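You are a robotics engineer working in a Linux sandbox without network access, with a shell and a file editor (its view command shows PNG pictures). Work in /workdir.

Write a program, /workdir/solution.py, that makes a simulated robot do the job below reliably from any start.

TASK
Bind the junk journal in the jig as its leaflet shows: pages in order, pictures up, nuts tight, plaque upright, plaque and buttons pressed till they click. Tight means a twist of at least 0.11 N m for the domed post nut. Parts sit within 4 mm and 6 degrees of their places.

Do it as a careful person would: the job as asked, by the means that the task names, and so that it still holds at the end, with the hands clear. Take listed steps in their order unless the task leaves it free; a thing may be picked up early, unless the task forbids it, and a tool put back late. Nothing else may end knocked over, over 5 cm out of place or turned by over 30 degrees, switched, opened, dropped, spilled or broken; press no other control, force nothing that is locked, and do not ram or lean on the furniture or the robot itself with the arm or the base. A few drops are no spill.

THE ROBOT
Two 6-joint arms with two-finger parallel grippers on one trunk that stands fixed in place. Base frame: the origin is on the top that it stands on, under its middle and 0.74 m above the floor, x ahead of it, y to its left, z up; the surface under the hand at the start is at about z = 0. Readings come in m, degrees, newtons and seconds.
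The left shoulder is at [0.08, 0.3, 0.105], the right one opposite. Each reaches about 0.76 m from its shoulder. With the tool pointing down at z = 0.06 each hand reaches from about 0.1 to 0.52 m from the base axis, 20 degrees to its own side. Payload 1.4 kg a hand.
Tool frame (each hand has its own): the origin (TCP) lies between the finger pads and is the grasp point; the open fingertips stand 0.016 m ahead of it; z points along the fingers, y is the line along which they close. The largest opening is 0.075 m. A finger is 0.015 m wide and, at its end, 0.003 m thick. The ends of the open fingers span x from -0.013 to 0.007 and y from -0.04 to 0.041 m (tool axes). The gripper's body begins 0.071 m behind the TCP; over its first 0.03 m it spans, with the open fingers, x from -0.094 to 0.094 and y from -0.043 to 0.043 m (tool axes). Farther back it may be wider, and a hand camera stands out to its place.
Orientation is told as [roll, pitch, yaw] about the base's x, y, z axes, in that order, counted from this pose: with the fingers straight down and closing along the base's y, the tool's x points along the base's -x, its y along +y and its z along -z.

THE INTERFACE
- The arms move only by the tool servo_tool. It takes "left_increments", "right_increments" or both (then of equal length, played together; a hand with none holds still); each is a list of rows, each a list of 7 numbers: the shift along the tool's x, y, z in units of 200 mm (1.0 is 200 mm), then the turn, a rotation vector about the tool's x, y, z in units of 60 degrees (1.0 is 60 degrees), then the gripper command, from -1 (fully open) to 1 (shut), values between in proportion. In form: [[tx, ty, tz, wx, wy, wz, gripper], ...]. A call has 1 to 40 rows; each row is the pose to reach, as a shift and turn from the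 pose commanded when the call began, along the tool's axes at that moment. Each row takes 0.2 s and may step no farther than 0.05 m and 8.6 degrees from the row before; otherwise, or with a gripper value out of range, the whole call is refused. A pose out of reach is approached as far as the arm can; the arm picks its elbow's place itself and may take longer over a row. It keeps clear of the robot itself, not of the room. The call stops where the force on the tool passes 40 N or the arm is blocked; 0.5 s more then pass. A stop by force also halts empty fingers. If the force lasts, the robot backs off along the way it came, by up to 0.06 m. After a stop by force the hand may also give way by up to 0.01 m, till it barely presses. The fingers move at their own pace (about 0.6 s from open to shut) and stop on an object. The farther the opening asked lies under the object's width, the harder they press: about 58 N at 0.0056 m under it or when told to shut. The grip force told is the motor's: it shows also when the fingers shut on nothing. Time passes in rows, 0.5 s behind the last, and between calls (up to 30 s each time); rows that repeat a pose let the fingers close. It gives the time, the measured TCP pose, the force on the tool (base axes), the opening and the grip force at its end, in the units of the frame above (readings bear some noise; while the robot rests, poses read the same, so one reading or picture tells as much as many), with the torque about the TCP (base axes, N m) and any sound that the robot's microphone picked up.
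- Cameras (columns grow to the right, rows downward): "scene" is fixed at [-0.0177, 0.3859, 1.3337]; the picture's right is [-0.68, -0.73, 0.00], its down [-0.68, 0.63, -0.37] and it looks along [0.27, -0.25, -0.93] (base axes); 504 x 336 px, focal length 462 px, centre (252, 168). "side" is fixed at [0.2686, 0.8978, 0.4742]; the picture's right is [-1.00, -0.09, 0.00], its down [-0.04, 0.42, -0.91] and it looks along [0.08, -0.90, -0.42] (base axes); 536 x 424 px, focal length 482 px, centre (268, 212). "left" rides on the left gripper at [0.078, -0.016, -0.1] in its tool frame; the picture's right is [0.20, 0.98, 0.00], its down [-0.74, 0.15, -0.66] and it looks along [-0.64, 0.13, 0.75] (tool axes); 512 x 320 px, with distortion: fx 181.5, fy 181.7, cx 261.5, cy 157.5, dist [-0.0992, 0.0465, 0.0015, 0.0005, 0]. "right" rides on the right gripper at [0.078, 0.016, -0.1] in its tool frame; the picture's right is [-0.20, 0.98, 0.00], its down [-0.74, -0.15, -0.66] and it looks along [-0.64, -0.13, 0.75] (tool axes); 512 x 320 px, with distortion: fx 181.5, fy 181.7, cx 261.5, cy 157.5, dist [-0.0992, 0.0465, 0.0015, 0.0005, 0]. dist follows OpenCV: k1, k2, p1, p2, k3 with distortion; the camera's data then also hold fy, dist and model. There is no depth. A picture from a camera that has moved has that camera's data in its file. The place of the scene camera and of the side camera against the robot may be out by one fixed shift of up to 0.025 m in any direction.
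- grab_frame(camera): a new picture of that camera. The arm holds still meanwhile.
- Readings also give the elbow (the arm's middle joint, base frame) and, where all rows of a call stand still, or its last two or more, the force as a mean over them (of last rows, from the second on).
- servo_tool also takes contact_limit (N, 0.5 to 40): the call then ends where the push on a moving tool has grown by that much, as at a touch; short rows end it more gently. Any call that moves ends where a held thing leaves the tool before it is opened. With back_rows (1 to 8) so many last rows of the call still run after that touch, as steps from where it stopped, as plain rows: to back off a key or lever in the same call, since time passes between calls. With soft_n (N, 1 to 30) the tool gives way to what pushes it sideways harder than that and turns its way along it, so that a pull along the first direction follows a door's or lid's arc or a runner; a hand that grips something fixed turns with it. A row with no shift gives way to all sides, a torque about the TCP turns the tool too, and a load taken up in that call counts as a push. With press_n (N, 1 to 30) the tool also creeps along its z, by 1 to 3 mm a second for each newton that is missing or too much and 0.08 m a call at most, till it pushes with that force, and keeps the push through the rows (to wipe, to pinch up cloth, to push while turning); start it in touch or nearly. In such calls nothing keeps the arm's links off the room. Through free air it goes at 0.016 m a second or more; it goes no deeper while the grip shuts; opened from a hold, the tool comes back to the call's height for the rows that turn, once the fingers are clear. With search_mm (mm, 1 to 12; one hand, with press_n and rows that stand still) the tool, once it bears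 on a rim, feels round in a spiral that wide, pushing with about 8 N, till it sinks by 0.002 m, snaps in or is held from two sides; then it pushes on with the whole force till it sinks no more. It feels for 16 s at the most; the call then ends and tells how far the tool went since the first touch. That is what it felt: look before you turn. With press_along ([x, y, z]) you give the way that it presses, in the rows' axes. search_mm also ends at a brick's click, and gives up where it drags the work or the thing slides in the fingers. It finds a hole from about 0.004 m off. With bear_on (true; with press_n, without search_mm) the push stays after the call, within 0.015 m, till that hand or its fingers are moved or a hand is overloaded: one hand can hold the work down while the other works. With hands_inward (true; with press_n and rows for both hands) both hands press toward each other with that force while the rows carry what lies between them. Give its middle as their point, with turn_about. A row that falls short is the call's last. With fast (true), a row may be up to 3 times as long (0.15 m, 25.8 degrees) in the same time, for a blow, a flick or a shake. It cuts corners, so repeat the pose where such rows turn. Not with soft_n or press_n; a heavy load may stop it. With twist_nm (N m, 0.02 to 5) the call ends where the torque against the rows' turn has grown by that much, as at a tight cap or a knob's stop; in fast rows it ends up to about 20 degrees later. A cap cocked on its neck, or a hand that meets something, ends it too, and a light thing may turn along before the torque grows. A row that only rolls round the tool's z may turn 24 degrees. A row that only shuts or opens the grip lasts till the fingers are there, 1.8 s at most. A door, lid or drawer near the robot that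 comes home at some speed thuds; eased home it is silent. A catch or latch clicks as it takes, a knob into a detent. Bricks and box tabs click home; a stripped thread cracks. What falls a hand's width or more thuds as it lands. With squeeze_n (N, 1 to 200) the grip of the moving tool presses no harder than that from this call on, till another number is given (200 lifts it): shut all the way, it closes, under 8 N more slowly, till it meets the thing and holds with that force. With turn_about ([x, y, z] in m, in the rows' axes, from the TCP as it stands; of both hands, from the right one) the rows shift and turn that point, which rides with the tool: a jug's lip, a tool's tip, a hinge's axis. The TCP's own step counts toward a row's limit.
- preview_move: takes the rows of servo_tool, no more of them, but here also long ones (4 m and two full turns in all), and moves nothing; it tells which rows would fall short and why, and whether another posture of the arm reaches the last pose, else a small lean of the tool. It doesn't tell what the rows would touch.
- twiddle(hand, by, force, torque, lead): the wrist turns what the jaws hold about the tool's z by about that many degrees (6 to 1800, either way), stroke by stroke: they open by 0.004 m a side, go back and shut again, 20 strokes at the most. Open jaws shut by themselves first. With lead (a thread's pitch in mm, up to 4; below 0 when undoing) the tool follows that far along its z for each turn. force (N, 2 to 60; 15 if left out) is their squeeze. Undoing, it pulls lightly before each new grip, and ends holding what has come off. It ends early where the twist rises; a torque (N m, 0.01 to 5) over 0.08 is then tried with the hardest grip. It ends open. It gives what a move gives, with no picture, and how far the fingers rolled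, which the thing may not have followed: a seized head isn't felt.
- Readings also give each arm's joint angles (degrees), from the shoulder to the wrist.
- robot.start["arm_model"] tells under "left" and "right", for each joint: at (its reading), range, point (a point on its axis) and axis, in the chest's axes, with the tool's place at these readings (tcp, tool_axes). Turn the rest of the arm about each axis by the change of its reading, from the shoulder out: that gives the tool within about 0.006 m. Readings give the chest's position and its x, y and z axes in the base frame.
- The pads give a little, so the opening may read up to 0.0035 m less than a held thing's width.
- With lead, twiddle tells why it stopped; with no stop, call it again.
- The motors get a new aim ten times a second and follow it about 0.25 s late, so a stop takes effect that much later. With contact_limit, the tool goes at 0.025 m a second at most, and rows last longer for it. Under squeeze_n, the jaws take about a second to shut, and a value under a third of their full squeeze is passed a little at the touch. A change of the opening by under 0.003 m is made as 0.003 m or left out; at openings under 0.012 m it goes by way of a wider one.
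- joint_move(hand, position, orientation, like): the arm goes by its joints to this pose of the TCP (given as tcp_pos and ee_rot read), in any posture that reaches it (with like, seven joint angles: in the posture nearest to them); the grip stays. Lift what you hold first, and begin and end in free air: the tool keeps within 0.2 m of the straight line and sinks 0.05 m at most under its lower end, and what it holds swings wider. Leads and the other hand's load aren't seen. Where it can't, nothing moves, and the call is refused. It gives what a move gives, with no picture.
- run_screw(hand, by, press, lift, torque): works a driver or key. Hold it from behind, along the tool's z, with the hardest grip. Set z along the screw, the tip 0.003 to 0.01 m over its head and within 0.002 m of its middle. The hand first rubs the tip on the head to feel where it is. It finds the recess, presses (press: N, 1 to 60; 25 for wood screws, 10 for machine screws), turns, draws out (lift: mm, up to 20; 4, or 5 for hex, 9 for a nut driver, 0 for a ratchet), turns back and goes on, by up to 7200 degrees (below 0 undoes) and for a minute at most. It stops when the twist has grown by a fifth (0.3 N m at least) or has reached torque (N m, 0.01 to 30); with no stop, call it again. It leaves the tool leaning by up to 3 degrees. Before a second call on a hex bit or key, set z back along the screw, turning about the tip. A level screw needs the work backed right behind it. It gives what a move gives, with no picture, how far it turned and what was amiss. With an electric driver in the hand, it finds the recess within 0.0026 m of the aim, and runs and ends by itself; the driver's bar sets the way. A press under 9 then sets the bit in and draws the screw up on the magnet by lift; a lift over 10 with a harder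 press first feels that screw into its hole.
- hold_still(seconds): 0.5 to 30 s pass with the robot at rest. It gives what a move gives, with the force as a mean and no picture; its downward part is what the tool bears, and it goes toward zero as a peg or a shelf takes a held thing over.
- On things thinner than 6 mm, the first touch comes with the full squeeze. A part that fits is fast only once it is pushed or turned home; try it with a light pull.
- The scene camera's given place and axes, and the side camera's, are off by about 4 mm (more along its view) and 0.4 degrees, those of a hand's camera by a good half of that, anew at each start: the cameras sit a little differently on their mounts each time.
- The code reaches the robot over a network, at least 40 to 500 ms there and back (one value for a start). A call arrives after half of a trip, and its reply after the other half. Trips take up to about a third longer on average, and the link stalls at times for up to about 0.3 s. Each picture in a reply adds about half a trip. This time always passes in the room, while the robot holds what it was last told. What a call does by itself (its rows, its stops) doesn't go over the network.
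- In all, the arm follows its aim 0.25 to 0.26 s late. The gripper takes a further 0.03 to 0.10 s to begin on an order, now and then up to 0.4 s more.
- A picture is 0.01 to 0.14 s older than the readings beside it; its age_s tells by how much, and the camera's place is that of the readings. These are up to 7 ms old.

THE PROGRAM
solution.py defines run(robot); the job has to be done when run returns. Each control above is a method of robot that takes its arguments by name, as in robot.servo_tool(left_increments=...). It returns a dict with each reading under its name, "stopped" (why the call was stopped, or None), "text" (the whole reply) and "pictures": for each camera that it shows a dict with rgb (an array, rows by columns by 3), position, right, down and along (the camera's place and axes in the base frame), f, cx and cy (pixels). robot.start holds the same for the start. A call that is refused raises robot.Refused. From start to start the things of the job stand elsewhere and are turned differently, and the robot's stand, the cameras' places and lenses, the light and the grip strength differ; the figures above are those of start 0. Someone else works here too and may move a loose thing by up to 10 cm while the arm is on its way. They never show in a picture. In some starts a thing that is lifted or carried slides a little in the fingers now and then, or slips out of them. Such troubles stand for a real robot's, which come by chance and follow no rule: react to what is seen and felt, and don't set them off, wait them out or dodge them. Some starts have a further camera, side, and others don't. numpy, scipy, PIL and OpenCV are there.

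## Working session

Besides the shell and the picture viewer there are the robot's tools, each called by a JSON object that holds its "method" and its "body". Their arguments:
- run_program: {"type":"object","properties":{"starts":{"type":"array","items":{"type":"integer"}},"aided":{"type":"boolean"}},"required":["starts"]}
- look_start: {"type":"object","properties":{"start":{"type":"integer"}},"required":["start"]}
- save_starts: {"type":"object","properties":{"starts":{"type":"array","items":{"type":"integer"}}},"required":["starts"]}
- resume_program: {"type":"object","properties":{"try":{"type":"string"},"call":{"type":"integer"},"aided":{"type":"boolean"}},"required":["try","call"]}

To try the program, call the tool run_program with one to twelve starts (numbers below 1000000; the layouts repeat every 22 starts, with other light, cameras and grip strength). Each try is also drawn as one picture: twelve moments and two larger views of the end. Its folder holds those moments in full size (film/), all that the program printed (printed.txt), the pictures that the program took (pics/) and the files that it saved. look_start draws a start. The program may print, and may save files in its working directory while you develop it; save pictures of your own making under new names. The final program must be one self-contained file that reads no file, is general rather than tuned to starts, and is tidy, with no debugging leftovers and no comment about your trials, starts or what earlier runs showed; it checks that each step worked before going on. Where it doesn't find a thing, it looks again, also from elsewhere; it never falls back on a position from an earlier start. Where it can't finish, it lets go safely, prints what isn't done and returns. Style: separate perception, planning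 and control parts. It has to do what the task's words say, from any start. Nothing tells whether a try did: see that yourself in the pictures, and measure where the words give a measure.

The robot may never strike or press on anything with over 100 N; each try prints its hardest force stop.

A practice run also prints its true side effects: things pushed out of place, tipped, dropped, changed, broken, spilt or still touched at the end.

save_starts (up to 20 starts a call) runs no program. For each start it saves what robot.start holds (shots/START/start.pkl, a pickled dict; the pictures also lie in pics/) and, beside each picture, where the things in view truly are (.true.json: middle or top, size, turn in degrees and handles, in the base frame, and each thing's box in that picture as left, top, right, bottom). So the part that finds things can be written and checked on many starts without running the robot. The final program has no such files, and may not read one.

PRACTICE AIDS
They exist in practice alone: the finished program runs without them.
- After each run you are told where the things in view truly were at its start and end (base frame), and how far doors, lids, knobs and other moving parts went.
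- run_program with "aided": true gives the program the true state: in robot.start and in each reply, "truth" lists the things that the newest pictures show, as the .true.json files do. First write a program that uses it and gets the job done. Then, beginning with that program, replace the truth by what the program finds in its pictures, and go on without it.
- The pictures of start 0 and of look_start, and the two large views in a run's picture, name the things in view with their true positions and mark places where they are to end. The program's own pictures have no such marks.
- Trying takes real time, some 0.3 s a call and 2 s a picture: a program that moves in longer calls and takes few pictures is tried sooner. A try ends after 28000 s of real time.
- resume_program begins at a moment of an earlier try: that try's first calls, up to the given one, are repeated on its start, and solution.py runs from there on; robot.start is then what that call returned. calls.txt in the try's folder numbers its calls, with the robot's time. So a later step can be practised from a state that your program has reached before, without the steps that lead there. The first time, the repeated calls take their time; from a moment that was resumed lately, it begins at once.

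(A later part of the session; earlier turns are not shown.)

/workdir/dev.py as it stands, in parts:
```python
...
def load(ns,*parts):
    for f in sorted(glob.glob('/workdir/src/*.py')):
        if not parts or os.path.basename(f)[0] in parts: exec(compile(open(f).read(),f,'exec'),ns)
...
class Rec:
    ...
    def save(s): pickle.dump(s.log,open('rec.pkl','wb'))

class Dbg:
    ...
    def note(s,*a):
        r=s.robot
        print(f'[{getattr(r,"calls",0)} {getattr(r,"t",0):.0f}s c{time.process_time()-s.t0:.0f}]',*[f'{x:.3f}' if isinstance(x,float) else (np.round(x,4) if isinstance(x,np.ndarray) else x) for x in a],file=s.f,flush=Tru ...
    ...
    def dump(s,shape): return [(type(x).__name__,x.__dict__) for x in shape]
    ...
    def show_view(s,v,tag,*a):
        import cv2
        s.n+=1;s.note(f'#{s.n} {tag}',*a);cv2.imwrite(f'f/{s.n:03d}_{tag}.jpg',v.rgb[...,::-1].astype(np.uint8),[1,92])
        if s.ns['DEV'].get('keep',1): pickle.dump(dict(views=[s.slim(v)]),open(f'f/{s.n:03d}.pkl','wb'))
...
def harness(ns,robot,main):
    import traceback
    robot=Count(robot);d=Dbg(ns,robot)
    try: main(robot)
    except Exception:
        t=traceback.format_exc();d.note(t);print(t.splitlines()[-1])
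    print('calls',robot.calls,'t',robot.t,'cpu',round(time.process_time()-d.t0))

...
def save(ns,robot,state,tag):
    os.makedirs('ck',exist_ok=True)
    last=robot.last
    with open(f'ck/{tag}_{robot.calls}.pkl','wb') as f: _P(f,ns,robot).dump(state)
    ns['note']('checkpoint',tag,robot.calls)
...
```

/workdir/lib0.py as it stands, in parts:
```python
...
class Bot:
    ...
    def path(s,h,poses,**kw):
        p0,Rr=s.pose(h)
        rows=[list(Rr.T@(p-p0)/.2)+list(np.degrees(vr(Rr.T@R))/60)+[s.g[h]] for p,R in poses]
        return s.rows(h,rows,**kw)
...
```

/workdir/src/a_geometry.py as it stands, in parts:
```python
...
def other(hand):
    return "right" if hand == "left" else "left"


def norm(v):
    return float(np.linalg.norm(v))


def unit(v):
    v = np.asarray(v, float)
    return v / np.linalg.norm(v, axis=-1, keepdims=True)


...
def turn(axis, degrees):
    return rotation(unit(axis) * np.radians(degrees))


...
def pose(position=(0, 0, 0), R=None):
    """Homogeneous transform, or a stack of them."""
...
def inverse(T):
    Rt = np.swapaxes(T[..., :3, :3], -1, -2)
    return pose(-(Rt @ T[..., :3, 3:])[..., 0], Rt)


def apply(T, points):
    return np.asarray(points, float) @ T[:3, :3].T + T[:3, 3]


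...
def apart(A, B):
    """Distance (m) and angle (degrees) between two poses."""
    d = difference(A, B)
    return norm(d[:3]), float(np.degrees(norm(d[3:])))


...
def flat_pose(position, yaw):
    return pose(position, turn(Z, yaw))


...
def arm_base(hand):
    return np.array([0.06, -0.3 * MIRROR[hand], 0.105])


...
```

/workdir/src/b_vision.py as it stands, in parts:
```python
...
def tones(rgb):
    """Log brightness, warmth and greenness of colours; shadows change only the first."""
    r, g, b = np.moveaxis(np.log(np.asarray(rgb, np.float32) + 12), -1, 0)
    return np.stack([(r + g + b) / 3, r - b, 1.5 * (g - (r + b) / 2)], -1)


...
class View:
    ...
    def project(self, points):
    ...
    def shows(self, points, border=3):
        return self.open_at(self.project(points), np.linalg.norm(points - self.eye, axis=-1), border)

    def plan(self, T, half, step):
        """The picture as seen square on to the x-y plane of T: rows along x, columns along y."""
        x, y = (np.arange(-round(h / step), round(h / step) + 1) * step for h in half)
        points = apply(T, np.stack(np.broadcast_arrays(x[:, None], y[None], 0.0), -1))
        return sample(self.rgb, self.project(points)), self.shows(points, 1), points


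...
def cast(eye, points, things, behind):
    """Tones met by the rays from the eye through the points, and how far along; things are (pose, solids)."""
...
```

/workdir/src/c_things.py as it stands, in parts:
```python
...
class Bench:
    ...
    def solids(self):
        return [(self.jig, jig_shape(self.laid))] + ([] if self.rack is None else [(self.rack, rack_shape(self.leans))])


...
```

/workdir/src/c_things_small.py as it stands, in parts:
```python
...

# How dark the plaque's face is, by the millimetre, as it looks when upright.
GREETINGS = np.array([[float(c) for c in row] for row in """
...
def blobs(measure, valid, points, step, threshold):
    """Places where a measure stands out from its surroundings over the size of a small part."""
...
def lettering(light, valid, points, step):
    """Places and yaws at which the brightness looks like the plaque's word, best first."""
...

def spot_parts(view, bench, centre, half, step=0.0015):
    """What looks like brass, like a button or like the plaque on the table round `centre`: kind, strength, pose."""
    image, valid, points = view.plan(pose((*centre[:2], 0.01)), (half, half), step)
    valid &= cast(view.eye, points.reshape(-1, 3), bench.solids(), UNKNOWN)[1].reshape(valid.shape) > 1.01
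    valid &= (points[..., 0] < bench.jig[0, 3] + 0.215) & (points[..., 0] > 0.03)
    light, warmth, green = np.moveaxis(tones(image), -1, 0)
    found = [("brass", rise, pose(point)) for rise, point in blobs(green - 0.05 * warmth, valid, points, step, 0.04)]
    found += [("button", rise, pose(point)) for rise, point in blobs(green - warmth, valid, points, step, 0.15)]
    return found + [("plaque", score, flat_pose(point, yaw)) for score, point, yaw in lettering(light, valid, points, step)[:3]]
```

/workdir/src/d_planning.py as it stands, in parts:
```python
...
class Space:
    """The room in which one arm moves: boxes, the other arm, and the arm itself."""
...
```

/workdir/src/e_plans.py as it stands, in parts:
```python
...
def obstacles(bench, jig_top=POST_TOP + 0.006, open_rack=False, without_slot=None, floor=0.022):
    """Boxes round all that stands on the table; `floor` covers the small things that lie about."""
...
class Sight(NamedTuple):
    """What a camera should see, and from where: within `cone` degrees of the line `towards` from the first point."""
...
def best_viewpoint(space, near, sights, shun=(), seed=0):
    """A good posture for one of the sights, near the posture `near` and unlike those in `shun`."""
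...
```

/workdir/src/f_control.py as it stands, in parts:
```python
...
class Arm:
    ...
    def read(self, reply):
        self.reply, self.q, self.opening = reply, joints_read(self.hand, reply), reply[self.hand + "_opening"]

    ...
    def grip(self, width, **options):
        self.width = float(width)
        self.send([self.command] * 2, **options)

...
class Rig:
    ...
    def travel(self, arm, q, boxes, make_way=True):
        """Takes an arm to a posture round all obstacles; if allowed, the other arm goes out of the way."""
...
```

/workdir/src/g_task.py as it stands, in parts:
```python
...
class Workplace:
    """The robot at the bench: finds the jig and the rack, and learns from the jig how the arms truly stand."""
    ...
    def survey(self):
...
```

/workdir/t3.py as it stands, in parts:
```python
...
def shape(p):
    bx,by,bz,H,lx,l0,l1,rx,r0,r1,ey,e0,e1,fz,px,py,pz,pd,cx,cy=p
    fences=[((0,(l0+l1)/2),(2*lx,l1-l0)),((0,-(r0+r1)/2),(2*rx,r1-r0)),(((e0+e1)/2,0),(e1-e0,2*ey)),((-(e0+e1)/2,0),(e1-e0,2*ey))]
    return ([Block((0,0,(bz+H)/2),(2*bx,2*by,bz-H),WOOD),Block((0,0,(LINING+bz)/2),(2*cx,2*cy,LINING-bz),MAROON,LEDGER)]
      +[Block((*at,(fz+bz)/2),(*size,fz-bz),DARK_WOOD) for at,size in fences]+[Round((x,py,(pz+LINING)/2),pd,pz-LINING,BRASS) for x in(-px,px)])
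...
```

```bash
cd /workdir; cat src/h_sheets.py src/z_run.py dev.py solution.py
```

```text
# =============================================================================
# The job: pages and cover
# =============================================================================


class Watch:
    """A hand that stands still over the jig, its camera's pose fixed by the jig itself."""

    def __init__(self, place, arm):
        view = arm.look()
        fit = locate_jig(view, place.bench)
        show(fit, "jig")  #DBG
        if fit.match > GOOD_MATCH - 0.08:
            place.learn(arm, view, fit)
        self.arm, self.drift = arm, view.T @ inverse(arm.tool @ arm.model.mount)

    def look(self):
        view = self.arm.look()
        view.T = self.drift @ view.T
        return view


class Sheet:
    """Brings one sheet from the rack onto the posts."""

    def __init__(self, place, name):
        self.place, self.bench, self.arms, self.name = place, place.bench, place.arms, name
        self.slot = min(slot for slot in self.bench.leans if SLOTS[slot] == name)
        self.hold = None

    @property
    def holder(self):
        return self.arms[self.hold.hand]

    def taken(self, hold):
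        self.hold = hold
        self.holder.load = sheet_balls(self.name, inverse(hold.T))

    def let_go(self, width):
        self.holder.grip(width)
        self.holder.load, self.hold = NO_BALLS, None

    def bind(self):
        (hold, way_out), (wanted, tilt) = plan_sheet(self.place.rig.models, self.bench, self.slot)
        self.pick(hold, way_out)
        while hold.hand != wanted.hand or not np.allclose(hold.T, wanted.T):
            hold = self.pass_on(next_holds(self.name, hold, wanted))
        self.lay(tilt)

    def pick(self, hold, way_out):
        arm, bench = self.arms[hold.hand], self.bench
        ready = backed(bench.sheet_in(self.slot) @ hold.T)
        arm.grip(SHEET_OPENING)
        self.place.make_way(arm, [ready, *(bench.rack @ upright_in(self.slot) @ T @ hold.T for T in (pose(), way_out))])
        self.place.travel(arm, arm.model.joints(ready), open_rack=True)
        view = arm.look()
        rack = locate_rack(view, bench)
        show(rack, "rack")  #DBG
        fit = locate_in_rack(view, bench, rack.T, self.slot)
        show(fit, "slot", self.slot)  #DBG
        if min(rack.match, fit.match + 0.05) < GOOD_MATCH:
            raise Trouble(f"the {self.name} sheet isn't where it was")
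        bench.rack, sheet = level(rack.T), fit.T
        arm.glide(backed(sheet @ hold.T, 0.03))
        arm.glide(sheet @ hold.T, step=0.005)
        arm.grip(0)
        if not arm.holding:
            raise Trouble(f"the fingers missed the {self.name} sheet")
        self.taken(Hold(arm.hand, clamped(inverse(sheet) @ arm.tool)))
        upright = rack.T @ upright_in(self.slot)
        self.draw_out(upright)
        del bench.leans[self.slot]
        arm.glide(upright @ way_out @ self.hold.T, step=0.012)
        show_view(arm.look(), "out")  #DBG

    def draw_out(self, upright):
        """Lifts the sheet from its slot, rocking it where it rubs, and never pulling hard enough to lift the rack."""
        arm = self.holder
        arm.glide(upright @ pose(0.002 * X) @ self.hold.T, step=0.004, free=False)
        rocks = 0
        while rocks < 8:
            risen = (inverse(upright) @ arm.tool @ inverse(self.hold.T))[0, 3]
            note("risen", risen, "rocks", rocks)  #DBG
            if risen > SLOT_LIFT - 0.004:
                return
            lifted = upright @ pose((risen + 0.012) * X)
            twists = [1.5 + rocks / 3, -1.5 - rocks / 3, 0] if rocks else [0]
            arm.glide(*(lifted @ pose(R=turn(X, twist)) @ self.hold.T for twist in twists), step=0.003, free=False)
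            rocks = rocks + 1 if norm(arm.shortfall) > 0.006 else 0
        raise Trouble(f"the {self.name} sheet sticks in its slot")

    def locate(self, view, slip, doubt):
        """Finds the held sheet in a picture, also if it has slid in the fingers."""
        guess, pinch = self.holder.tool @ inverse(clamped(self.hold.T)), self.hold.T[:3, 3]
        fit = locate_held(view, self.name, guess, pinch, slip, doubt)
        if fit.match < GOOD_MATCH + 0.1:
            fit = max(fit, locate_held(view, self.name, guess, pinch, 0.01, doubt), key=lambda fit: fit.match)
        show(fit, "held_" + self.name)  #DBG
        if fit.match < GOOD_MATCH - 0.05:
            raise Trouble(f"the {self.name} sheet isn't seen in the {self.hold.hand} hand")
        return fit.T

    def pass_on(self, holds):
        giver, taker = self.holder, self.arms[other(self.hold.hand)]
        near = {hand: arm.q for hand, arm in self.arms.items()}
        sheet, hold = plan_pass(self.place.rig.models, self.bench, self.name, self.hold, holds, near)
        self.place.travel(giver, giver.model.joints(sheet @ self.hold.T))
        taker.grip(0.02)
        sheet = giver.tool @ inverse(self.hold.T)
        ready = taker.model.joints(backed(sheet @ hold.T))
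        eye = unit((taker.model.tool(ready) @ taker.model.mount - sheet)[:3, 3])
        points = apply(sheet, [0 * Z, *sheet_corners(self.name)])
        sights = [Sight(points, eye + 1.5 * side * sheet[:3, 2], 25, (0.15, 0.22)) for side in (-1, 1)]
        sheet = self.locate(self.place.look_from(taker, sights, ready), 0.004, 0.002)
        self.taken(Hold(giver.hand, clamped(inverse(sheet) @ giver.tool)))
        self.place.travel(taker, taker.model.joints(backed(sheet @ hold.T)), make_way=False)
        taker.glide(sheet @ hold.T, step=0.006)
        taker.grip(0)
        if not taker.holding:
            raise Trouble(f"the {taker.hand} hand missed the {self.name} sheet")
        self.let_go(0.02)
        self.taken(Hold(taker.hand, clamped(inverse(sheet) @ taker.tool)))
        giver.withdraw(0.045)
        return hold

    def over(self, height, tilt, aside=(0, 0)):
        """The tool's pose that has the holes on the posts' lines at that height."""
        return shifted(over_posts(self.bench, self.name, height, tilt), (*aside, 0)) @ self.hold.T

    def lay(self, tilt):
        layer = self.holder
        push = plan_push(layer.model, self.bench, self.over(POST_TOP + 0.005, tilt))
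        watch = self.take_up_watch(tilt, push)
        self.thread(watch, tilt)
        self.let_go(0.01 + sheet_size(self.name)[2])
        layer.withdraw(0.032)
        layer.glide(shifted(layer.tool, 0.025 * Z))
        self.push_down(layer, watch, push)

    def take_up_watch(self, tilt, push):
        """Puts the free hand's camera over the posts, and then the sheet under it."""
        place, bench, layer, watcher = self.place, self.bench, self.holder, self.arms[other(self.hold.hand)]
        high, hover = POST_TOP + 0.03, POST_TOP + 0.005
        postures = layer.model.joints(np.array([self.over(high, tilt), self.over(hover, tilt), push[0]]))
        if not joint_room(postures).min() > 0:
            raise Trouble(f"the {self.name} sheet can't be brought over the posts in this hold")
        place.travel(layer, waiting_posture(Space(layer.model, layer.carried, obstacles(bench)), bench, postures[0]))
        there = np.vstack([layer.balls()]
                          + [np.vstack(arm_balls(layer.model, q, hand_balls(layer.hand, 0.02))) for q in postures])
        points = apply(over_posts(bench, self.name, hover, tilt), [0.013 * Y, *POSTS, *POSTS, *sheet_corners(self.name)])
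        sight = Sight(np.vstack([points, jig_points(bench)]), Z + 0.15 * Y, 12, (0.14, 0.22))
        space = Space(watcher.model, hand_balls(watcher.hand, 0), obstacles(bench, jig_top=high + 0.005), there)
        watcher.grip(0.0)
        place.travel(watcher, best_viewpoint(space, watcher.q, [sight]))
        watch = Watch(place, watcher)
        place.travel(layer, postures[0], make_way=False, jig_top=stack_top(bench.laid))
        return watch

    def holes(self, watch, slip=0.0015):
        """Where the held sheet's holes are, from the posts' feet."""
        sheet = self.locate(watch.look(), slip, 0.0012)
        self.taken(Hold(self.hold.hand, inverse(sheet) @ self.holder.tool))
        holes = apply(inverse(self.bench.jig) @ sheet, sheet_holes(self.name) - sheet_size(self.name)[2] / 2 * Z) - POSTS
        note("holes", (holes.ravel() * 1e3).round(1))  #DBG
        return holes

    def thread(self, watch, tilt):
        """Lowers the sheet onto the posts, and stirs it round on their tips till both are through."""
        layer, hover, low = self.holder, POST_TOP + 0.004 + stagger(tilt), release_height(self.bench, tilt)
        self.holes(watch, 0.004)
        for _ in range(4):
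            for _ in range(5):
                layer.glide(self.over(hover + 0.008, tilt), step=0.005)
                layer.glide(self.over(hover, tilt), step=0.002)
                if np.linalg.norm(self.holes(watch)[:, :2], axis=1).max() < 0.0011:
                    break
            for radius in (0, 0.0012, 0.002, 0.003):
                circle = [radius * turn(Z, angle)[:2, 1] for angle in range(0, 405, 45) if radius]
                layer.glide(*(self.over(low, tilt, aside) for aside in (*circle, (0, 0))), step=0.0015, free=False)
                holes = self.holes(watch)
                if holes[:, 2].max() < POST_TOP - 0.0025 and np.linalg.norm(holes[:, :2], axis=1).max() < 0.002:
                    return
        raise Trouble(f"the {self.name} sheet doesn't go onto the posts")

    def push_down(self, arm, watch, push):
        arm.grip(0.0)
        self.place.travel(arm, arm.model.joints(push[0]), make_way=False, jig_top=POST_TOP)
        arm.glide(push[1], step=0.005, free=False)
        note("push short", (arm.shortfall * 1e3).round(1))  #DBG
        short = -arm.shortfall[2]
        arm.glide(push[0])
        flat = over_posts(self.bench, self.name, stack_top(self.bench.laid), (0, 0))
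        fit = Fit([watch.look()], sheet_shape(self.name), flat, freedoms((0.001, 0.001, 0.001), (0.5, 0.5, 0.7))).search(500)
        show(fit, "laid", self.name, (apply(inverse(self.bench.jig) @ fit.T, sheet_holes(self.name)) - POSTS).ravel() * 1000)  #DBG
        if short > 0.012:
            raise Trouble("not down")
        self.bench.laid.append(self.name)
def run(robot):
    place = Workplace(robot)
    place.survey()
    for name in LEAFLET_ORDER:
        Sheet(place, name).bind()
"""development helpers (not part of the final program)"""
import os,re,pickle,json,time,glob
import numpy as np
np.set_printoptions(precision=4,suppress=True,linewidth=170)
def load(ns,*parts):
    for f in sorted(glob.glob('/workdir/src/*.py')):
        if not parts or os.path.basename(f)[0] in parts: exec(compile(open(f).read(),f,'exec'),ns)
def start_no(): return int(re.search(r'start(\d+)',os.getcwd()).group(1))
JIG={0:(.315,.135),1:(.245,.05),2:(.355,.15),3:(.335,.15),4:(.285,.095),5:(.33,.165),6:(.335,-.275),7:(.30,-.275),8:(.31,.16),9:(.345,.145),10:(.275,.10),11:(.29,.17),12:(.27,.085),13:(.325,.03),14:(.325,-.17),15:(.28,-.255),16:(.34,.05),17:(.315,.145),18:(.29,.135),19:(.33,.04),20:(.275,.085),21:(.29,.15)}
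def truth(s): return json.load(open(f'/workdir/shots/{28 if s%22==6 else s%22}/pics/000_scene.true.json'))['things']
def draw(fit,scale=3,crop=True,pad=15,vi=0):
    import cv2
    v=fit.views[vi];im=cv2.resize(np.clip(v.rgb,0,255).astype(np.uint8)[...,::-1],None,fx=scale,fy=scale,interpolation=cv2.INTER_CUBIC).copy()
    k=0;UV=None
    for e in fit.edges:
        s=fit.support[k:k+len(e)] if len(fit.offsets) else np.zeros(len(e));k+=len(e)
        if e.view is not v: continue
        T=fit.T;UV=v.project(e.local@T[:3,:3].T+T[:3,3])
        for (u,w),q in zip(UV,s): cv2.circle(im,(int((u+.5)*scale),int((w+.5)*scale)),1,(0,255,0) if q>.3 else (0,0,255),-1)
    if crop and UV is not None:
        a=np.maximum(UV.min(0)-pad,0)*scale;b=(UV.max(0)+pad)*scale;im=im[int(a[1]):int(b[1]),int(a[0]):int(b[0])]
    return im
def sheet(ims,out,cols=4,size=(400,300),labels=None):
    import cv2
    rows=-(-len(ims)//cols);M=np.zeros((rows*size[1],cols*size[0],3),np.uint8)
    for k,im in enumerate(ims):
        if im is None or not im.size: continue
        s=min(size[0]/im.shape[1],size[1]/im.shape[0]);im=cv2.resize(im,(max(1,int(im.shape[1]*s)),max(1,int(im.shape[0]*s))),interpolation=cv2.INTER_AREA if s<1 else cv2.INTER_CUBIC)
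        y,x=k//cols*size[1],k%cols*size[0];M[y:y+im.shape[0],x:x+im.shape[1]]=im
        if labels:
            for c,t in(((0,0,0),3),((0,255,255),1)): cv2.putText(M,str(labels[k]),(x+2,y+13),0,.45,c,t)
    cv2.imwrite(out,M)
class Rec:
    """records all calls and replies"""
    def __init__(s,robot): s.r=robot;s.start=robot.start;s.Refused=robot.Refused;s.log=[('start',{},robot.start)]
    def __getattr__(s,n):
        def f(**k):
            r=getattr(s.r,n)(**k);s.log.append((n,k,r));return r
        return f
    def save(s): pickle.dump(s.log,open('rec.pkl','wb'))

class Dbg:
    """debug hooks: log file, drawn fits, call counting"""
    def __init__(s,ns,robot=None):
        s.ns=ns;s.n=0;s.t0=time.process_time();s.f=open('log.txt','a');s.robot=robot;os.makedirs('f',exist_ok=True)
        ns.update(note=s.note,show=s.show,show_view=s.show_view)
    def note(s,*a):
        r=s.robot
        print(f'[{getattr(r,"calls",0)} {getattr(r,"t",0):.0f}s c{time.process_time()-s.t0:.0f}]',*[f'{x:.3f}' if isinstance(x,float) else (np.round(x,4) if isinstance(x,np.ndarray) else x) for x in a],file=s.f,flush=True)
    def show(s,fit,tag,*a):
        import cv2
        s.n+=1;d=s.ns['difference'](fit.guess,fit.T)
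        s.note(f'#{s.n} {tag} match {fit.match:.2f}/{len(fit.offsets)} d',(d[:3]*1e3).round(1),np.degrees(d[3:]).round(1),*[x.round(1) if isinstance(x,np.ndarray) else x for x in a])
        cv2.imwrite(f'f/{s.n:03d}_{tag}.jpg',draw(fit,2,False),[1,88])
        if s.ns['DEV'].get('keep',1):
            g=dict(fit.__dict__);g['views']=[s.slim(v) for v in fit.views];g['edges']=[];g['shape']=s.dump(fit.shape);g['around']=[(T,s.dump(x)) for T,x in fit.around]
            pickle.dump(g,open(f'f/{s.n:03d}.pkl','wb'))
    def dump(s,shape): return [(type(x).__name__,x.__dict__) for x in shape]
    def slim(s,v):
        d=dict(v.__dict__);d['rgb']=v.rgb.astype(np.uint8);d.pop('tones');d['robot_depth']=v.robot_depth.astype(np.float16);return d
    def show_view(s,v,tag,*a):
        import cv2
        s.n+=1;s.note(f'#{s.n} {tag}',*a);cv2.imwrite(f'f/{s.n:03d}_{tag}.jpg',v.rgb[...,::-1].astype(np.uint8),[1,92])
        if s.ns['DEV'].get('keep',1): pickle.dump(dict(views=[s.slim(v)]),open(f'f/{s.n:03d}.pkl','wb'))
def unview(ns,d):
    import cv2
    v=ns['View'].__new__(ns['View']);v.__dict__.update(d);v.rgb=v.rgb.astype(np.float32);v.tones=ns['tones'](cv2.GaussianBlur(v.rgb,(0,0),.6));v.robot_depth=v.robot_depth.astype(float);return v
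def unfit(ns,path):
    g=pickle.load(open(path,'rb'));vs=[unview(ns,d) for d in g['views']]
    if 'shape' not in g: return vs[0]
    def sh(L):
        o=[]
        for n,d in L: x=ns[n].__new__(ns[n]);x.__dict__.update(d);o.append(x)
        return o
    f=ns['Fit'](vs,sh(g['shape']),g['guess'],g['loose'],[(T,sh(x)) for T,x in g['around']],g['behind']);f.x=g['x'];return f
class Count:
    """counts calls and logs the replies' remarks"""
    def __init__(s,robot): s.r=robot;s.start=robot.start;s.Refused=robot.Refused;s.calls=0;s.t=0;s.f=open('replies.txt','a');s.last=robot.start
    def __getattr__(s,n):
        def f(**k):
            r=getattr(s.r,n)(**k);s.calls+=1;s.t=r.get('time_s',s.t);s.last=r
            if n!='grab_frame':
                h=k.get('hand') or ('left' if 'left_increments' in k else 'right')
                odd=[l for l in r['text'].splitlines() if not re.match(r'(left|right|chest|time)[_ ][a-z_ \']+:',l)]
                print(s.calls,n,h,{a:(len(b) if a.endswith('ments') else b) for a,b in k.items()},'t',s.t,'stop',r['stopped'],'p',r[h+'_tcp_pos'],'F',r[h+'_wrist_force'],'M',r[h+'_wrist_torque'],'o',r[h+'_opening'],r[h+'_gripper_force'],odd,file=s.f,flush=True)
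            return r
        return f
def harness(ns,robot,main):
    import traceback
    robot=Count(robot);d=Dbg(ns,robot)
    try: main(robot)
    except Exception:
        t=traceback.format_exc();d.note(t);print(t.splitlines()[-1])
    print('calls',robot.calls,'t',robot.t,'cpu',round(time.process_time()-d.t0))

# ---- checkpoints: the program's state at a call, for resume_program
import io
class _P(pickle.Pickler):
    def __init__(s,f,ns,robot): super().__init__(f);s.ns=ns;s.robot=robot
    def persistent_id(s,o):
        if o is s.robot: return ('robot',)
        if isinstance(o,type) and s.ns.get(o.__name__) is o and not o.__module__.startswith(('scipy','numpy')): return ('class',o.__name__)
class _U(pickle.Unpickler):
    def __init__(s,f,ns,robot): super().__init__(f);s.ns=ns;s.robot=robot
    def persistent_load(s,p): return s.robot if p[0]=='robot' else s.ns[p[1]]
def save(ns,robot,state,tag):
    os.makedirs('ck',exist_ok=True)
    last=robot.last
    with open(f'ck/{tag}_{robot.calls}.pkl','wb') as f: _P(f,ns,robot).dump(state)
    ns['note']('checkpoint',tag,robot.calls)
def restore(ns,robot,run,tag):
    path=sorted(glob.glob(f'/workdir/runs/{run}/ck/{tag}_*.pkl'))[-1]
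    if robot is not None and hasattr(robot,'calls'): robot.calls=int(re.search(r'_(\d+).pkl',path)[1])
    return _U(open(path,'rb'),ns,robot).load()
import os;os.environ['OPENBLAS_NUM_THREADS']='1'
import sys;sys.path.insert(0,'/workdir')
import dev
DEV={}
dev.load(globals());cv2.setNumThreads(1)
def main(robot):
    place=dev.restore(globals(),robot,'014_start33','s11');b=place.bench
    L,R=place.arms['left'],place.arms['right']
    off=b.jig[:3,3]-[.27,.141,0]
    def shot(arm,p,towards,dist,tag,cone=8):
        p=np.array(p)+off
        try:
            space=place.rig.space(arm,obstacles(b,floor=.02))
            pts=p+np.array([[0,0,0],[.015,0,0],[-.015,0,0],[0,.015,0],[0,-.015,0]])
            q,m=(np.concatenate(x) for x in zip(*[viewpoints(space,Sight(pts,t,cone,dist),0,.008,20000) for t in towards]))
            place.travel(arm,q[m.argmax()],floor=.02);v=arm.look();show_view(v,tag,v.project(p),v.eye-p)
        except Exception as e: note(tag,repr(e))
    side=lambda e:[np.cos(np.radians(e))*turn(Z,a)@X+np.sin(np.radians(e))*Z for a in range(0,360,45)]
    place.travel(R,PARKED)
    L.grip(.075);R.grip(.075)
    for x,y in((.33,.33),(.2,.35),(.3,.14)): shot(L,(x,y,0),[Z],(.28,.33),'survey',15)
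    for p,tag in(((.27,.179,.06),'posts'),((.27,.13,.06),'sockets'),((.383,.381,.018),'strip'),((.397,.3,.018),'washers'),((.384,.057,.009),'nut'),((.39,.255,.012),'plaque'),((.131,.366,.004),'button')):
        shot(L,p,[Z],(.075,.14),tag+'_top',15);shot(L,p,side(25),(.08,.16),tag+'_side')
def run(robot): dev.harness(globals(),robot,main)
```

```bash
cd /workdir; ls runs; ls runs/015_start33/f | head -50; cat cu.py; cat m.py; cat t16.py; cat t19.py; ls v
```

```text
002_start1
004_start0
005_start0
006_start0
006_start1
006_start14
006_start7
007_start0
007_start7
008_start0
009_start0
010_start0
010_start7
011_start0
011_start1
011_start7
012_start0
012_start1
012_start7
013_start0
013_start1
013_start25
013_start7
014_start0
014_start24
014_start25
014_start26
014_start29
014_start33
014_start35
014_start36
015_start33
001.pkl
001_survey.jpg
002.pkl
002_survey.jpg
003.pkl
003_survey.jpg
004.pkl
004_posts_side.jpg
005.pkl
005_sockets_side.jpg
006.pkl
006_strip_side.jpg
007.pkl
007_washers_side.jpg
008.pkl
008_nut_side.jpg
009.pkl
009_plaque_side.jpg
"""cu.py RUN cols w half n.. : crops round the pixel noted in the log, turned so that world-up (or +x) is up"""
import sys,re,glob,cv2,numpy as np,dev
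DEV={};dev.load(globals())
d=glob.glob(f'/workdir/runs/*{sys.argv[1]}')[-1];cols,w,half=int(sys.argv[2]),int(sys.argv[3]),float(sys.argv[4]);ims=[];lab=[]
L=open(d+'/log.txt').read()
for n in sys.argv[5:]:
    m=re.search(rf'#{n} (\w+) \[(.*?)\] \[(.*?)\]',L);v=dev.unfit(globals(),f'{d}/f/{int(n):03d}.pkl');e=np.array(m[3].split(),float);p=v.eye-e
    z=unit(e);up=Z if z[2]<.9 else X;y=unit(np.cross(z,up));T=pose(p,np.stack([np.cross(y,z),y,z],1))
    im=v.plan(T,(half,half),2*half/w)[0][::-1,::-1,::-1].astype(np.uint8).copy()
    for k in range(-int(half*200),int(half*200)+1):
        c=int(w/2+k*.005/(2*half)*w);cv2.line(im,(c,w-8),(c,w),(0,255,255));cv2.line(im,(0,c),(8,c),(0,255,255))
    ims.append(im);lab.append(m[1]+f' el{np.degrees(np.arcsin(z[2])):.0f}')
dev.sheet(ims,'/workdir/v/a.png',cols,(w,w),lab)
"""m.py RUNDIR cols w n1 n2 ... : montage of numbered debug pictures -> v/a.png ; n may be a-b or n@x0,y0,x1,y1 (fractions*100)"""
import sys,glob,cv2,dev
d=glob.glob(f'/workdir/runs/*{sys.argv[1]}')[-1];cols,w=int(sys.argv[2]),int(sys.argv[3]);ims=[];lab=[]
for a in sys.argv[4:]:
    a,_,c=a.partition('@');r=[int(x) for x in a.split('-')]
    for n in range(r[0],r[-1]+1):
        f=glob.glob(f'{d}/f/{n:03d}_*.jpg')[0];im=cv2.imread(f)
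        if c:
            x0,y0,x1,y1=[float(x)/100 for x in c.split(',')];H,W=im.shape[:2];im=im[int(y0*H):int(y1*H),int(x0*W):int(x1*W)]
        ims.append(im);lab.append(f.split('/')[-1][:-4])
dev.sheet(ims,'/workdir/v/a.png',cols,(w,int(w*max(i.shape[0]/i.shape[1] for i in ims))),lab)
import os;os.environ['OPENBLAS_NUM_THREADS']='1'
import dev,pickle,numpy as np
DEV={};dev.load(globals())
J=pickle.load(open('/tmp/jigs.pkl','rb'))
def models():
    st=pickle.load(open('shots/0/start.pkl','rb'))
    return {h:ArmModel(h,inverse(forward(h,joints_read(h,st)))@told_pose(st['pictures'][h])) for h in HANDS}
M=models()
def bench_of(s):
    j=J[s] if s in J else J[28]
    b=Bench(flat_pose((j[0],j[1],0),0) if np.ndim(j)==1 else level(j))
    P=[t for t in dev.truth(s) if t['name'] in('blue card page',)][0]
    yaw=P['yaw']+90;T=flat_pose(P['centre'],yaw)@pose(-slot_pose(6)[:3,3]);b.rack=level(T);return b
if __name__=='__main__':
  for s in range(22):
    b=bench_of(s);out=[]
    for n in (0,10):
        b.laid=LEAFLET_ORDER[:n];name=LEAFLET_ORDER[n]
        o=sorted((o for h in HANDS for o in lay_options(M[h],b,name)),key=lambda o:-o[0])
        m,h,tilt=o[0];hover=over_posts(b,name,POST_TOP+.005,tilt)@h.T;push=plan_push(M[h.hand],b,hover)
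        q=M[h.hand].joints(np.array([over_posts(b,name,POST_TOP+.03,tilt)@h.T,hover,*push]))
        out.append(f"{m:.2f} {h.hand[0]} x{h.T[0,3]:.3f} t{np.round(tilt,0)} room{joint_room(q).round(0)} q{q[1].round(0)}")
    print(s,b.jig[:2,3].round(3),*out)
from t16 import *
import glob
def load(f):
    F=dev.unfit(globals(),f[:-8]+'.pkl');w=F.views[0];w.T=F.guess@inverse(F.T)@w.T;return w,F.guess
ims=[];lab=[]
for s,k in ((33,0),(29,0),(25,1),(35,7),(24,0),(26,8)):
    w,J=load(sorted(glob.glob(f'runs/014_start{s}/f/*_cal.jpg'))[k])
    im,ok,P=w.plan(pose((.3,J[1,3]+.08,.009)),(.25,.27),.0015);t=tones(cv2.GaussianBlur(im,(0,0),1.5))
    tb=np.median(t[ok&(np.abs(t[...,1]-np.percentile(t[ok][:,1],35))<.05)],0);t=t-tb
    a=np.stack([128+t[...,2]*400,128+t[...,2]*400,128+t[...,1]*130],-1);a[~ok]=0
    b=np.clip((t[...,2]-.08*t[...,1])*800,0,255)*(t[...,1]>.3)*ok
    ims+=[im[::-1,::-1,::-1].astype(np.uint8),np.dstack([b*0+255*(t[...,1]<-.45)*ok,b,b])[::-1,::-1].astype(np.uint8)];lab+=[s,str(tb.round(2))]
dev.sheet(ims,'v/a.png',4,(361,335),lab)
a.png
b.png
c.png
```

View /workdir/start0/pics/000_scene.png

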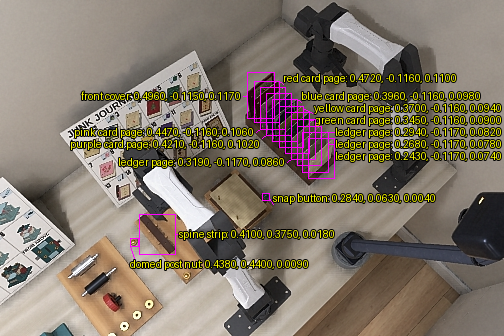

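```bash
cd /workdir; python cu.py 015_start33 3 420 0.04 4 5 6 7 8 9; cp v/a.png v/b.png; python m.py 015_start33 2 760 1 2 3 7
```

```text
(no output)
```

View /workdir/v/b.png

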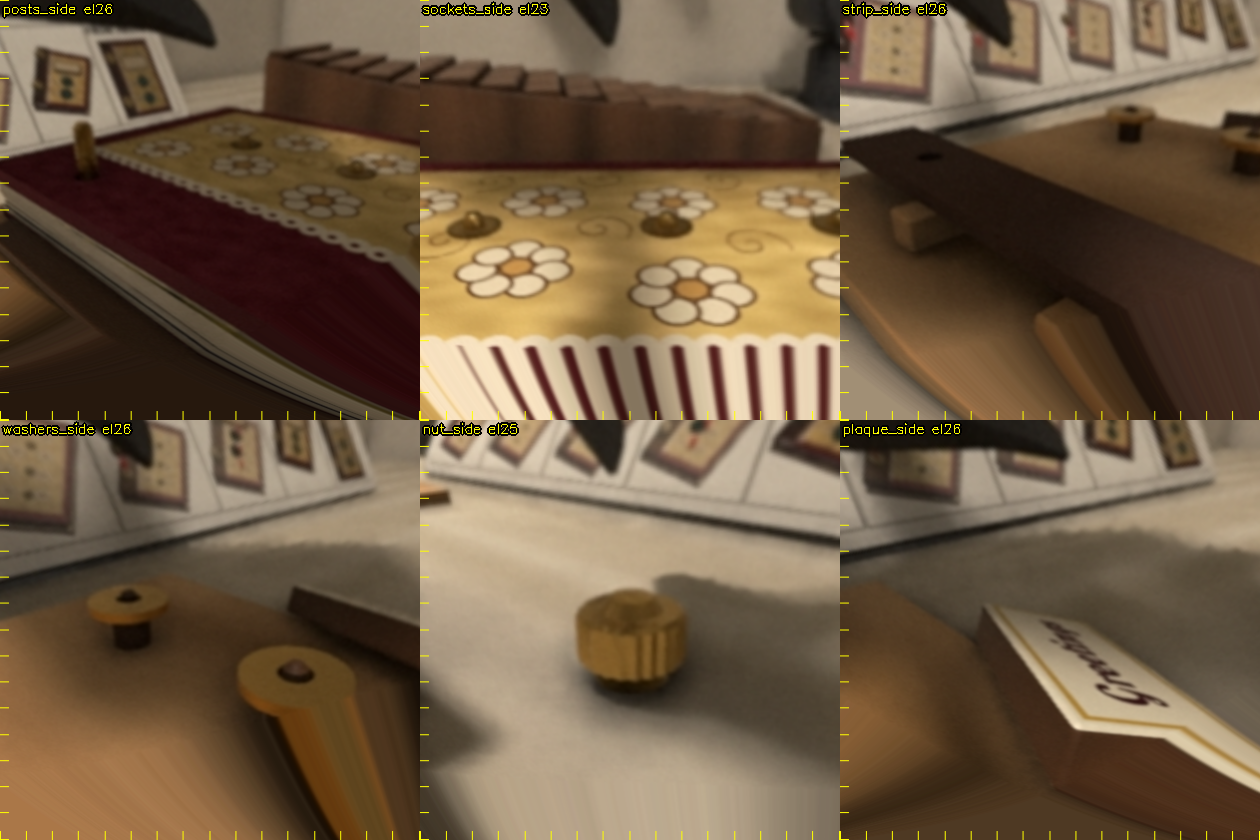

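View /workdir/v/a.png

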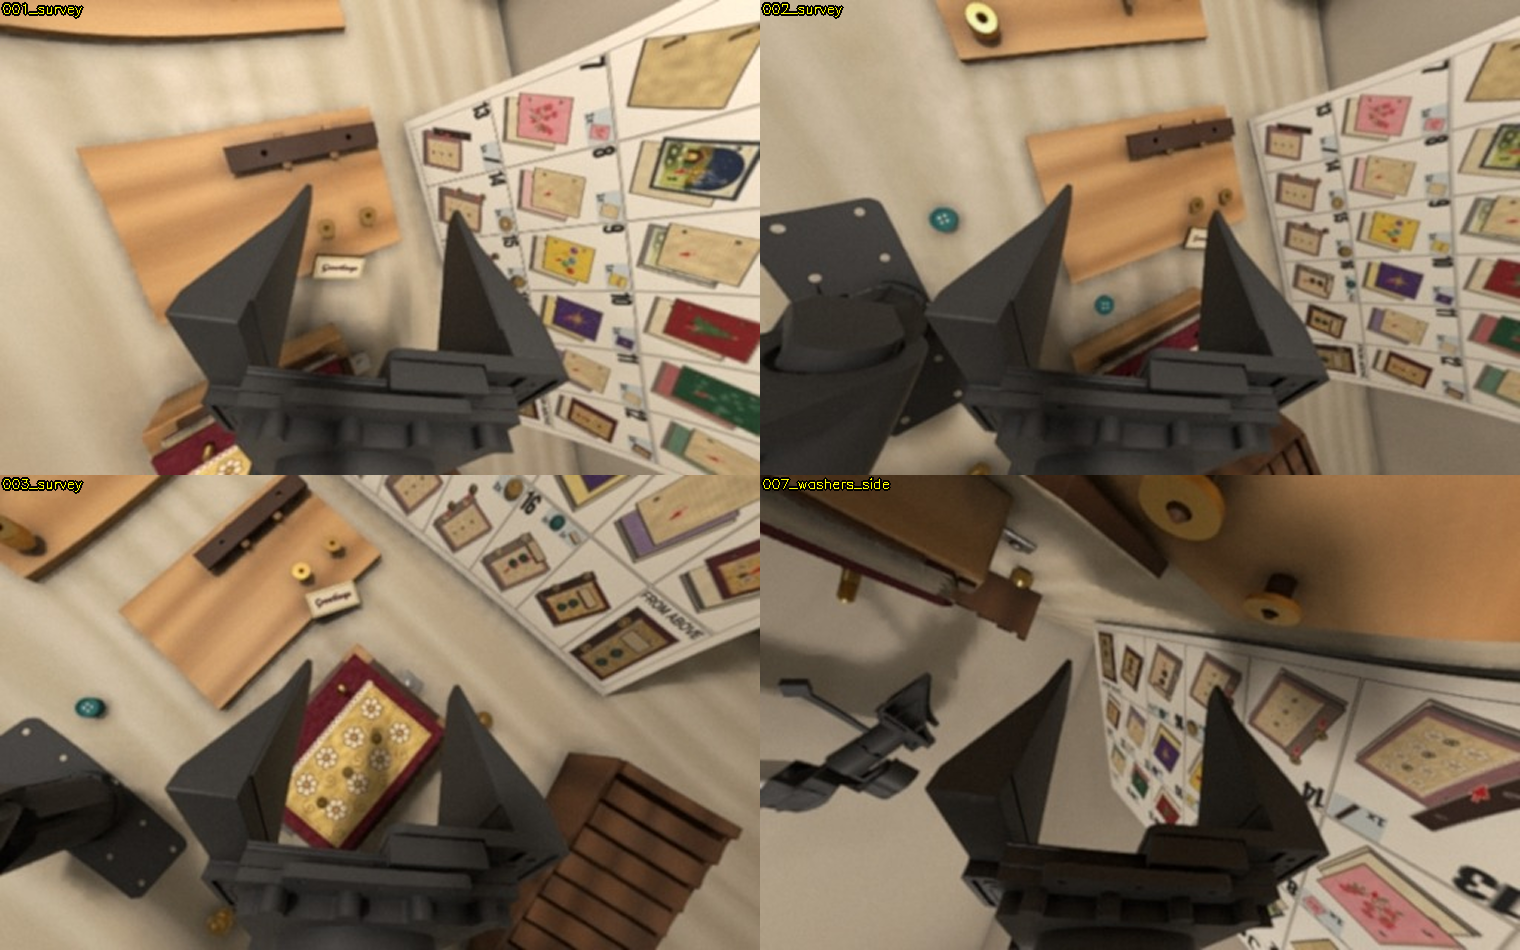

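```bash
cd /workdir
python - <<'E'
s=open('src/c_things_small.py').read()
i=s.index('def spot_parts')
s=s[:i]+'''def open_table(view, bench, points):
    """Which of these points near the table the view shows, and from near enough."""
    clear = cast(view.eye, points.reshape(-1, 3), bench.solids(), UNKNOWN)[1].reshape(points.shape[:-1]) > 1.0
    return clear & view.shows(points) & (np.linalg.norm(points - view.eye, axis=-1) < 0.45)


def spot_parts(view, bench, step=0.0015):
    """What looks like brass, like a button or like the plaque on the table round the jig: kind, strength, pose."""
    image, _, points = view.plan(bench.jig @ pose((*SEARCH_AREA.mean(1), 0.01)), np.ptp(SEARCH_AREA, axis=1) / 2, step)
    valid = open_table(view, bench, points)
    light, warmth, green = np.moveaxis(tones(image), -1, 0)
    found = [("brass", rise, pose(point)) for rise, point in blobs(green - 0.05 * warmth, valid, points, step, 0.04)]
    found += [("button", rise, pose(point)) for rise, point in blobs(green - warmth, valid, points, step, 0.15)]
    return found + [("plaque", score, flat_pose(point, yaw)) for score, point, yaw in lettering(light, valid, points, step)[:3]]
'''
s=s.replace('# How dark','SEARCH_AREA = np.array([[-0.26, 0.215], [-0.22, 0.345]])\n\n# How dark')
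open('src/c_things_small.py','w').write(s)
E
cat > src/e_plans_small.py <<'E'
# =============================================================================
# Planning: the small parts
# =============================================================================


def table_points(bench):
    """A grid over the table round the jig, wherever a part could lie."""
    grid = np.array(list(itertools.product(*(np.arange(low + 0.01, high - 0.01, 0.015) for low, high in SEARCH_AREA), [0.008])))
    points = apply(bench.jig, grid)
    free = points[:, 0] > 0.07
    for T, size in ((bench.jig, JIG_SIZE), (bench.rack, RACK_SIZE)):
        free &= (np.abs(apply(inverse(T), points)[:, :2]) > size[:2] / 2 + 0.008).any(1)
    for hand in HANDS:
        free &= np.linalg.norm(points[:, :2] - arm_base(hand)[:2], axis=1) > 0.06
    return points[free]


def next_patch(bench, points):
    """The patch of these points that is most worth a look, its middle first."""
    distance = np.linalg.norm(points[:, None] - points, axis=-1)
    worth = np.exp(-0.5 * (np.linalg.norm(points - bench.jig[:3, 3] - 0.06 * Y, axis=1) / 0.2) ** 2)
    best = np.argmax(np.exp(-0.5 * (distance / 0.07) ** 2) @ worth)
    near = np.argsort(distance[best])[:(distance[best] < 0.13).sum()]
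    return points[near[::len(near) // 40 + 1]]


def nearest_hands(point):
    return sorted(HANDS, key=lambda hand: norm(point[:2] - arm_base(hand)[:2]))
E
cat > solution.py <<'E'
import os;os.environ['OPENBLAS_NUM_THREADS']='1'
import sys;sys.path.insert(0,'/workdir')
import dev,pickle
DEV={}
dev.load(globals());cv2.setNumThreads(1)
def main(robot):
    place=Workplace(robot);place.survey();b=place.bench
    dev.save(globals(),robot,place,'cal')
    for a in place.arms.values(): a.grip(0.0)
    unseen=table_points(b);hints=[];n0=len(unseen)
    def look(sight,seed):
        for hand in nearest_hands(sight.points[0]):
            arm=place.arms[hand];idle=place.arms[other(hand)]
            try:
                space=Space(arm.model,arm.carried,obstacles(b))
                q=best_viewpoint(space,arm.q,[sight],seed=seed)
                place.travel(arm,q);return arm.look()
            except Trouble as e: note('trouble',e)
    for n in range(9):
        if len(unseen)<n0*.015: break
        patch=next_patch(b,unseen);v=look(Sight(patch,Z,20,(.25,.32)),n)
        seen=np.zeros(len(unseen),bool)
        if v is not None:
            seen=np.all([open_table(v,b,unseen+d) for d in (.007*X,-.007*X,.007*Y,-.007*Y)],0)
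            hints+=spot_parts(v,b);show_view(v,'survey',len(unseen),seen.sum(),patch[0])
        unseen=unseen[~seen&(np.linalg.norm(unseen-patch[0],axis=1)>.02)]
    out=[]
    for kind,th,most in(('button',.28,2),('plaque',.7,2),('brass',.09,4)):
        k=0
        for _,s,T in sorted((h for h in hints if h[0]==kind and h[1]>th),key=lambda h:-h[1]):
            if k<most and all(apart(T,o[2])[0]>.022 for o in out if o[0]!='plaque' or kind=='plaque'): out.append((kind,s,T));k+=1
    pickle.dump(hints,open('hints.pkl','wb'))
    for a in place.arms.values(): a.grip(0.06)
    for kind,s,T in out:
        p=T[:3,3];pts=p+np.array([[0,0,0],[.03,0,0],[-.03,0,0],[0,.03,0],[0,-.03,0]])
        away=unit((p-b.jig[:3,3])*[1,1,0])
        for n,t in enumerate((Z+.2*away,Z+.8*turn(Z,70)@away)):
            v=look(Sight(pts,t,20,(.15,.21)),n)
            if v is not None: show_view(v,kind,v.project(p),v.eye-p,s)
def run(robot): dev.harness(globals(),robot,main)
E
cat dry.py | head -40; timeout 500 python dry.py 3 2>&1 | tail -5
```

```text
"""fake robot: ideal arms, blank pictures, every fit returns its guess. usage: dry.py START"""
import sys,os,pickle,numpy as np
n=int(sys.argv[1]);d=f'/tmp/dry_start{n}';os.system(f'rm -rf {d}');os.makedirs(d);os.chdir(d)
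ns={};exec(open('/workdir/solution.py').read(),ns);globals().update({k:v for k,v in ns.items() if k[0]!='_'})
class Fake:
    class Refused(Exception):pass
    def __init__(s):
        s.start=pickle.load(open(f'/workdir/shots/{n}/start.pkl','rb'));s.T={h:forward(h,joints_read(h,s.start)) for h in HANDS};s.o={h:.075 for h in HANDS};s.t=0
        s.M={h:inverse(s.T[h])@told_pose(s.start['pictures'][h]) for h in HANDS}
    def reply(s):
        r={'stopped':None,'text':'','time_s':round(s.t,1)}
        for h in HANDS:
            T=s.T[h];q=joints_for(h,T)
            r.update({h+'_tcp_pos':T[:3,3].round(4),h+'_ee_rot':Rotation.from_matrix(T[:3,:3]@TOOL_DOWN).as_euler('xyz',degrees=True),h+'_joint angles':np.insert(q,2,0),h+'_opening':s.o[h],h+'_wrist_force':[0,0,0],h+'_mean force':[0,0,0],h+'_wrist_torque':[0,0,0],h+'_gripper_force':(0 if s.o[h]>1e-6 else 58 if s.t>40 else 40)})
        return r
    def servo_tool(s,**k):
        for h in HANDS:
            R=k.get(h+'_increments')
            if R:
                assert len(R)<=40;T0=s.T[h]
                for r in R:
                    T=T0@nudge(np.r_[np.array(r[:3])*.2,np.radians(np.array(r[3:6])*60)]);a=apart(s.T[h],T);assert a[0]<.05 and a[1]<8.6,a;s.T[h]=T;assert joint_room(joints_for(h,T))>-1,joints_for(h,T)
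                s.o[h]=.075*(1-R[-1][6])/2;s.t+=.2*len(R)+.5
        return s.reply()
    def joint_move(s,**k): return s.reply()
    def hold_still(s,**k): return s.reply()
    def twiddle(s,**k): return s.reply()
    def grab_frame(s,camera):
        p=dict(s.start['pictures'][camera])
        if camera in HANDS:
            C=s.T[camera]@s.M[camera];p.update(position=C[:3,3],right=C[:3,0],down=C[:3,1],along=C[:3,2])
        return {'pictures':{camera:p},'time_s':s.t}
F=ns['Fit'];S=F.search
def search(s,*a,**k):
    if s.views[0].f[0]>300: return S(s,*a,**k)
    s.find_edges(3);m=sum(len(e) for e in s.edges);s.likeness=np.ones(m);s.offsets=np.zeros(m);return s
F.search=search
ns['run'](Fake())
calls 96 t 224.10000000000002 cpu 27
```

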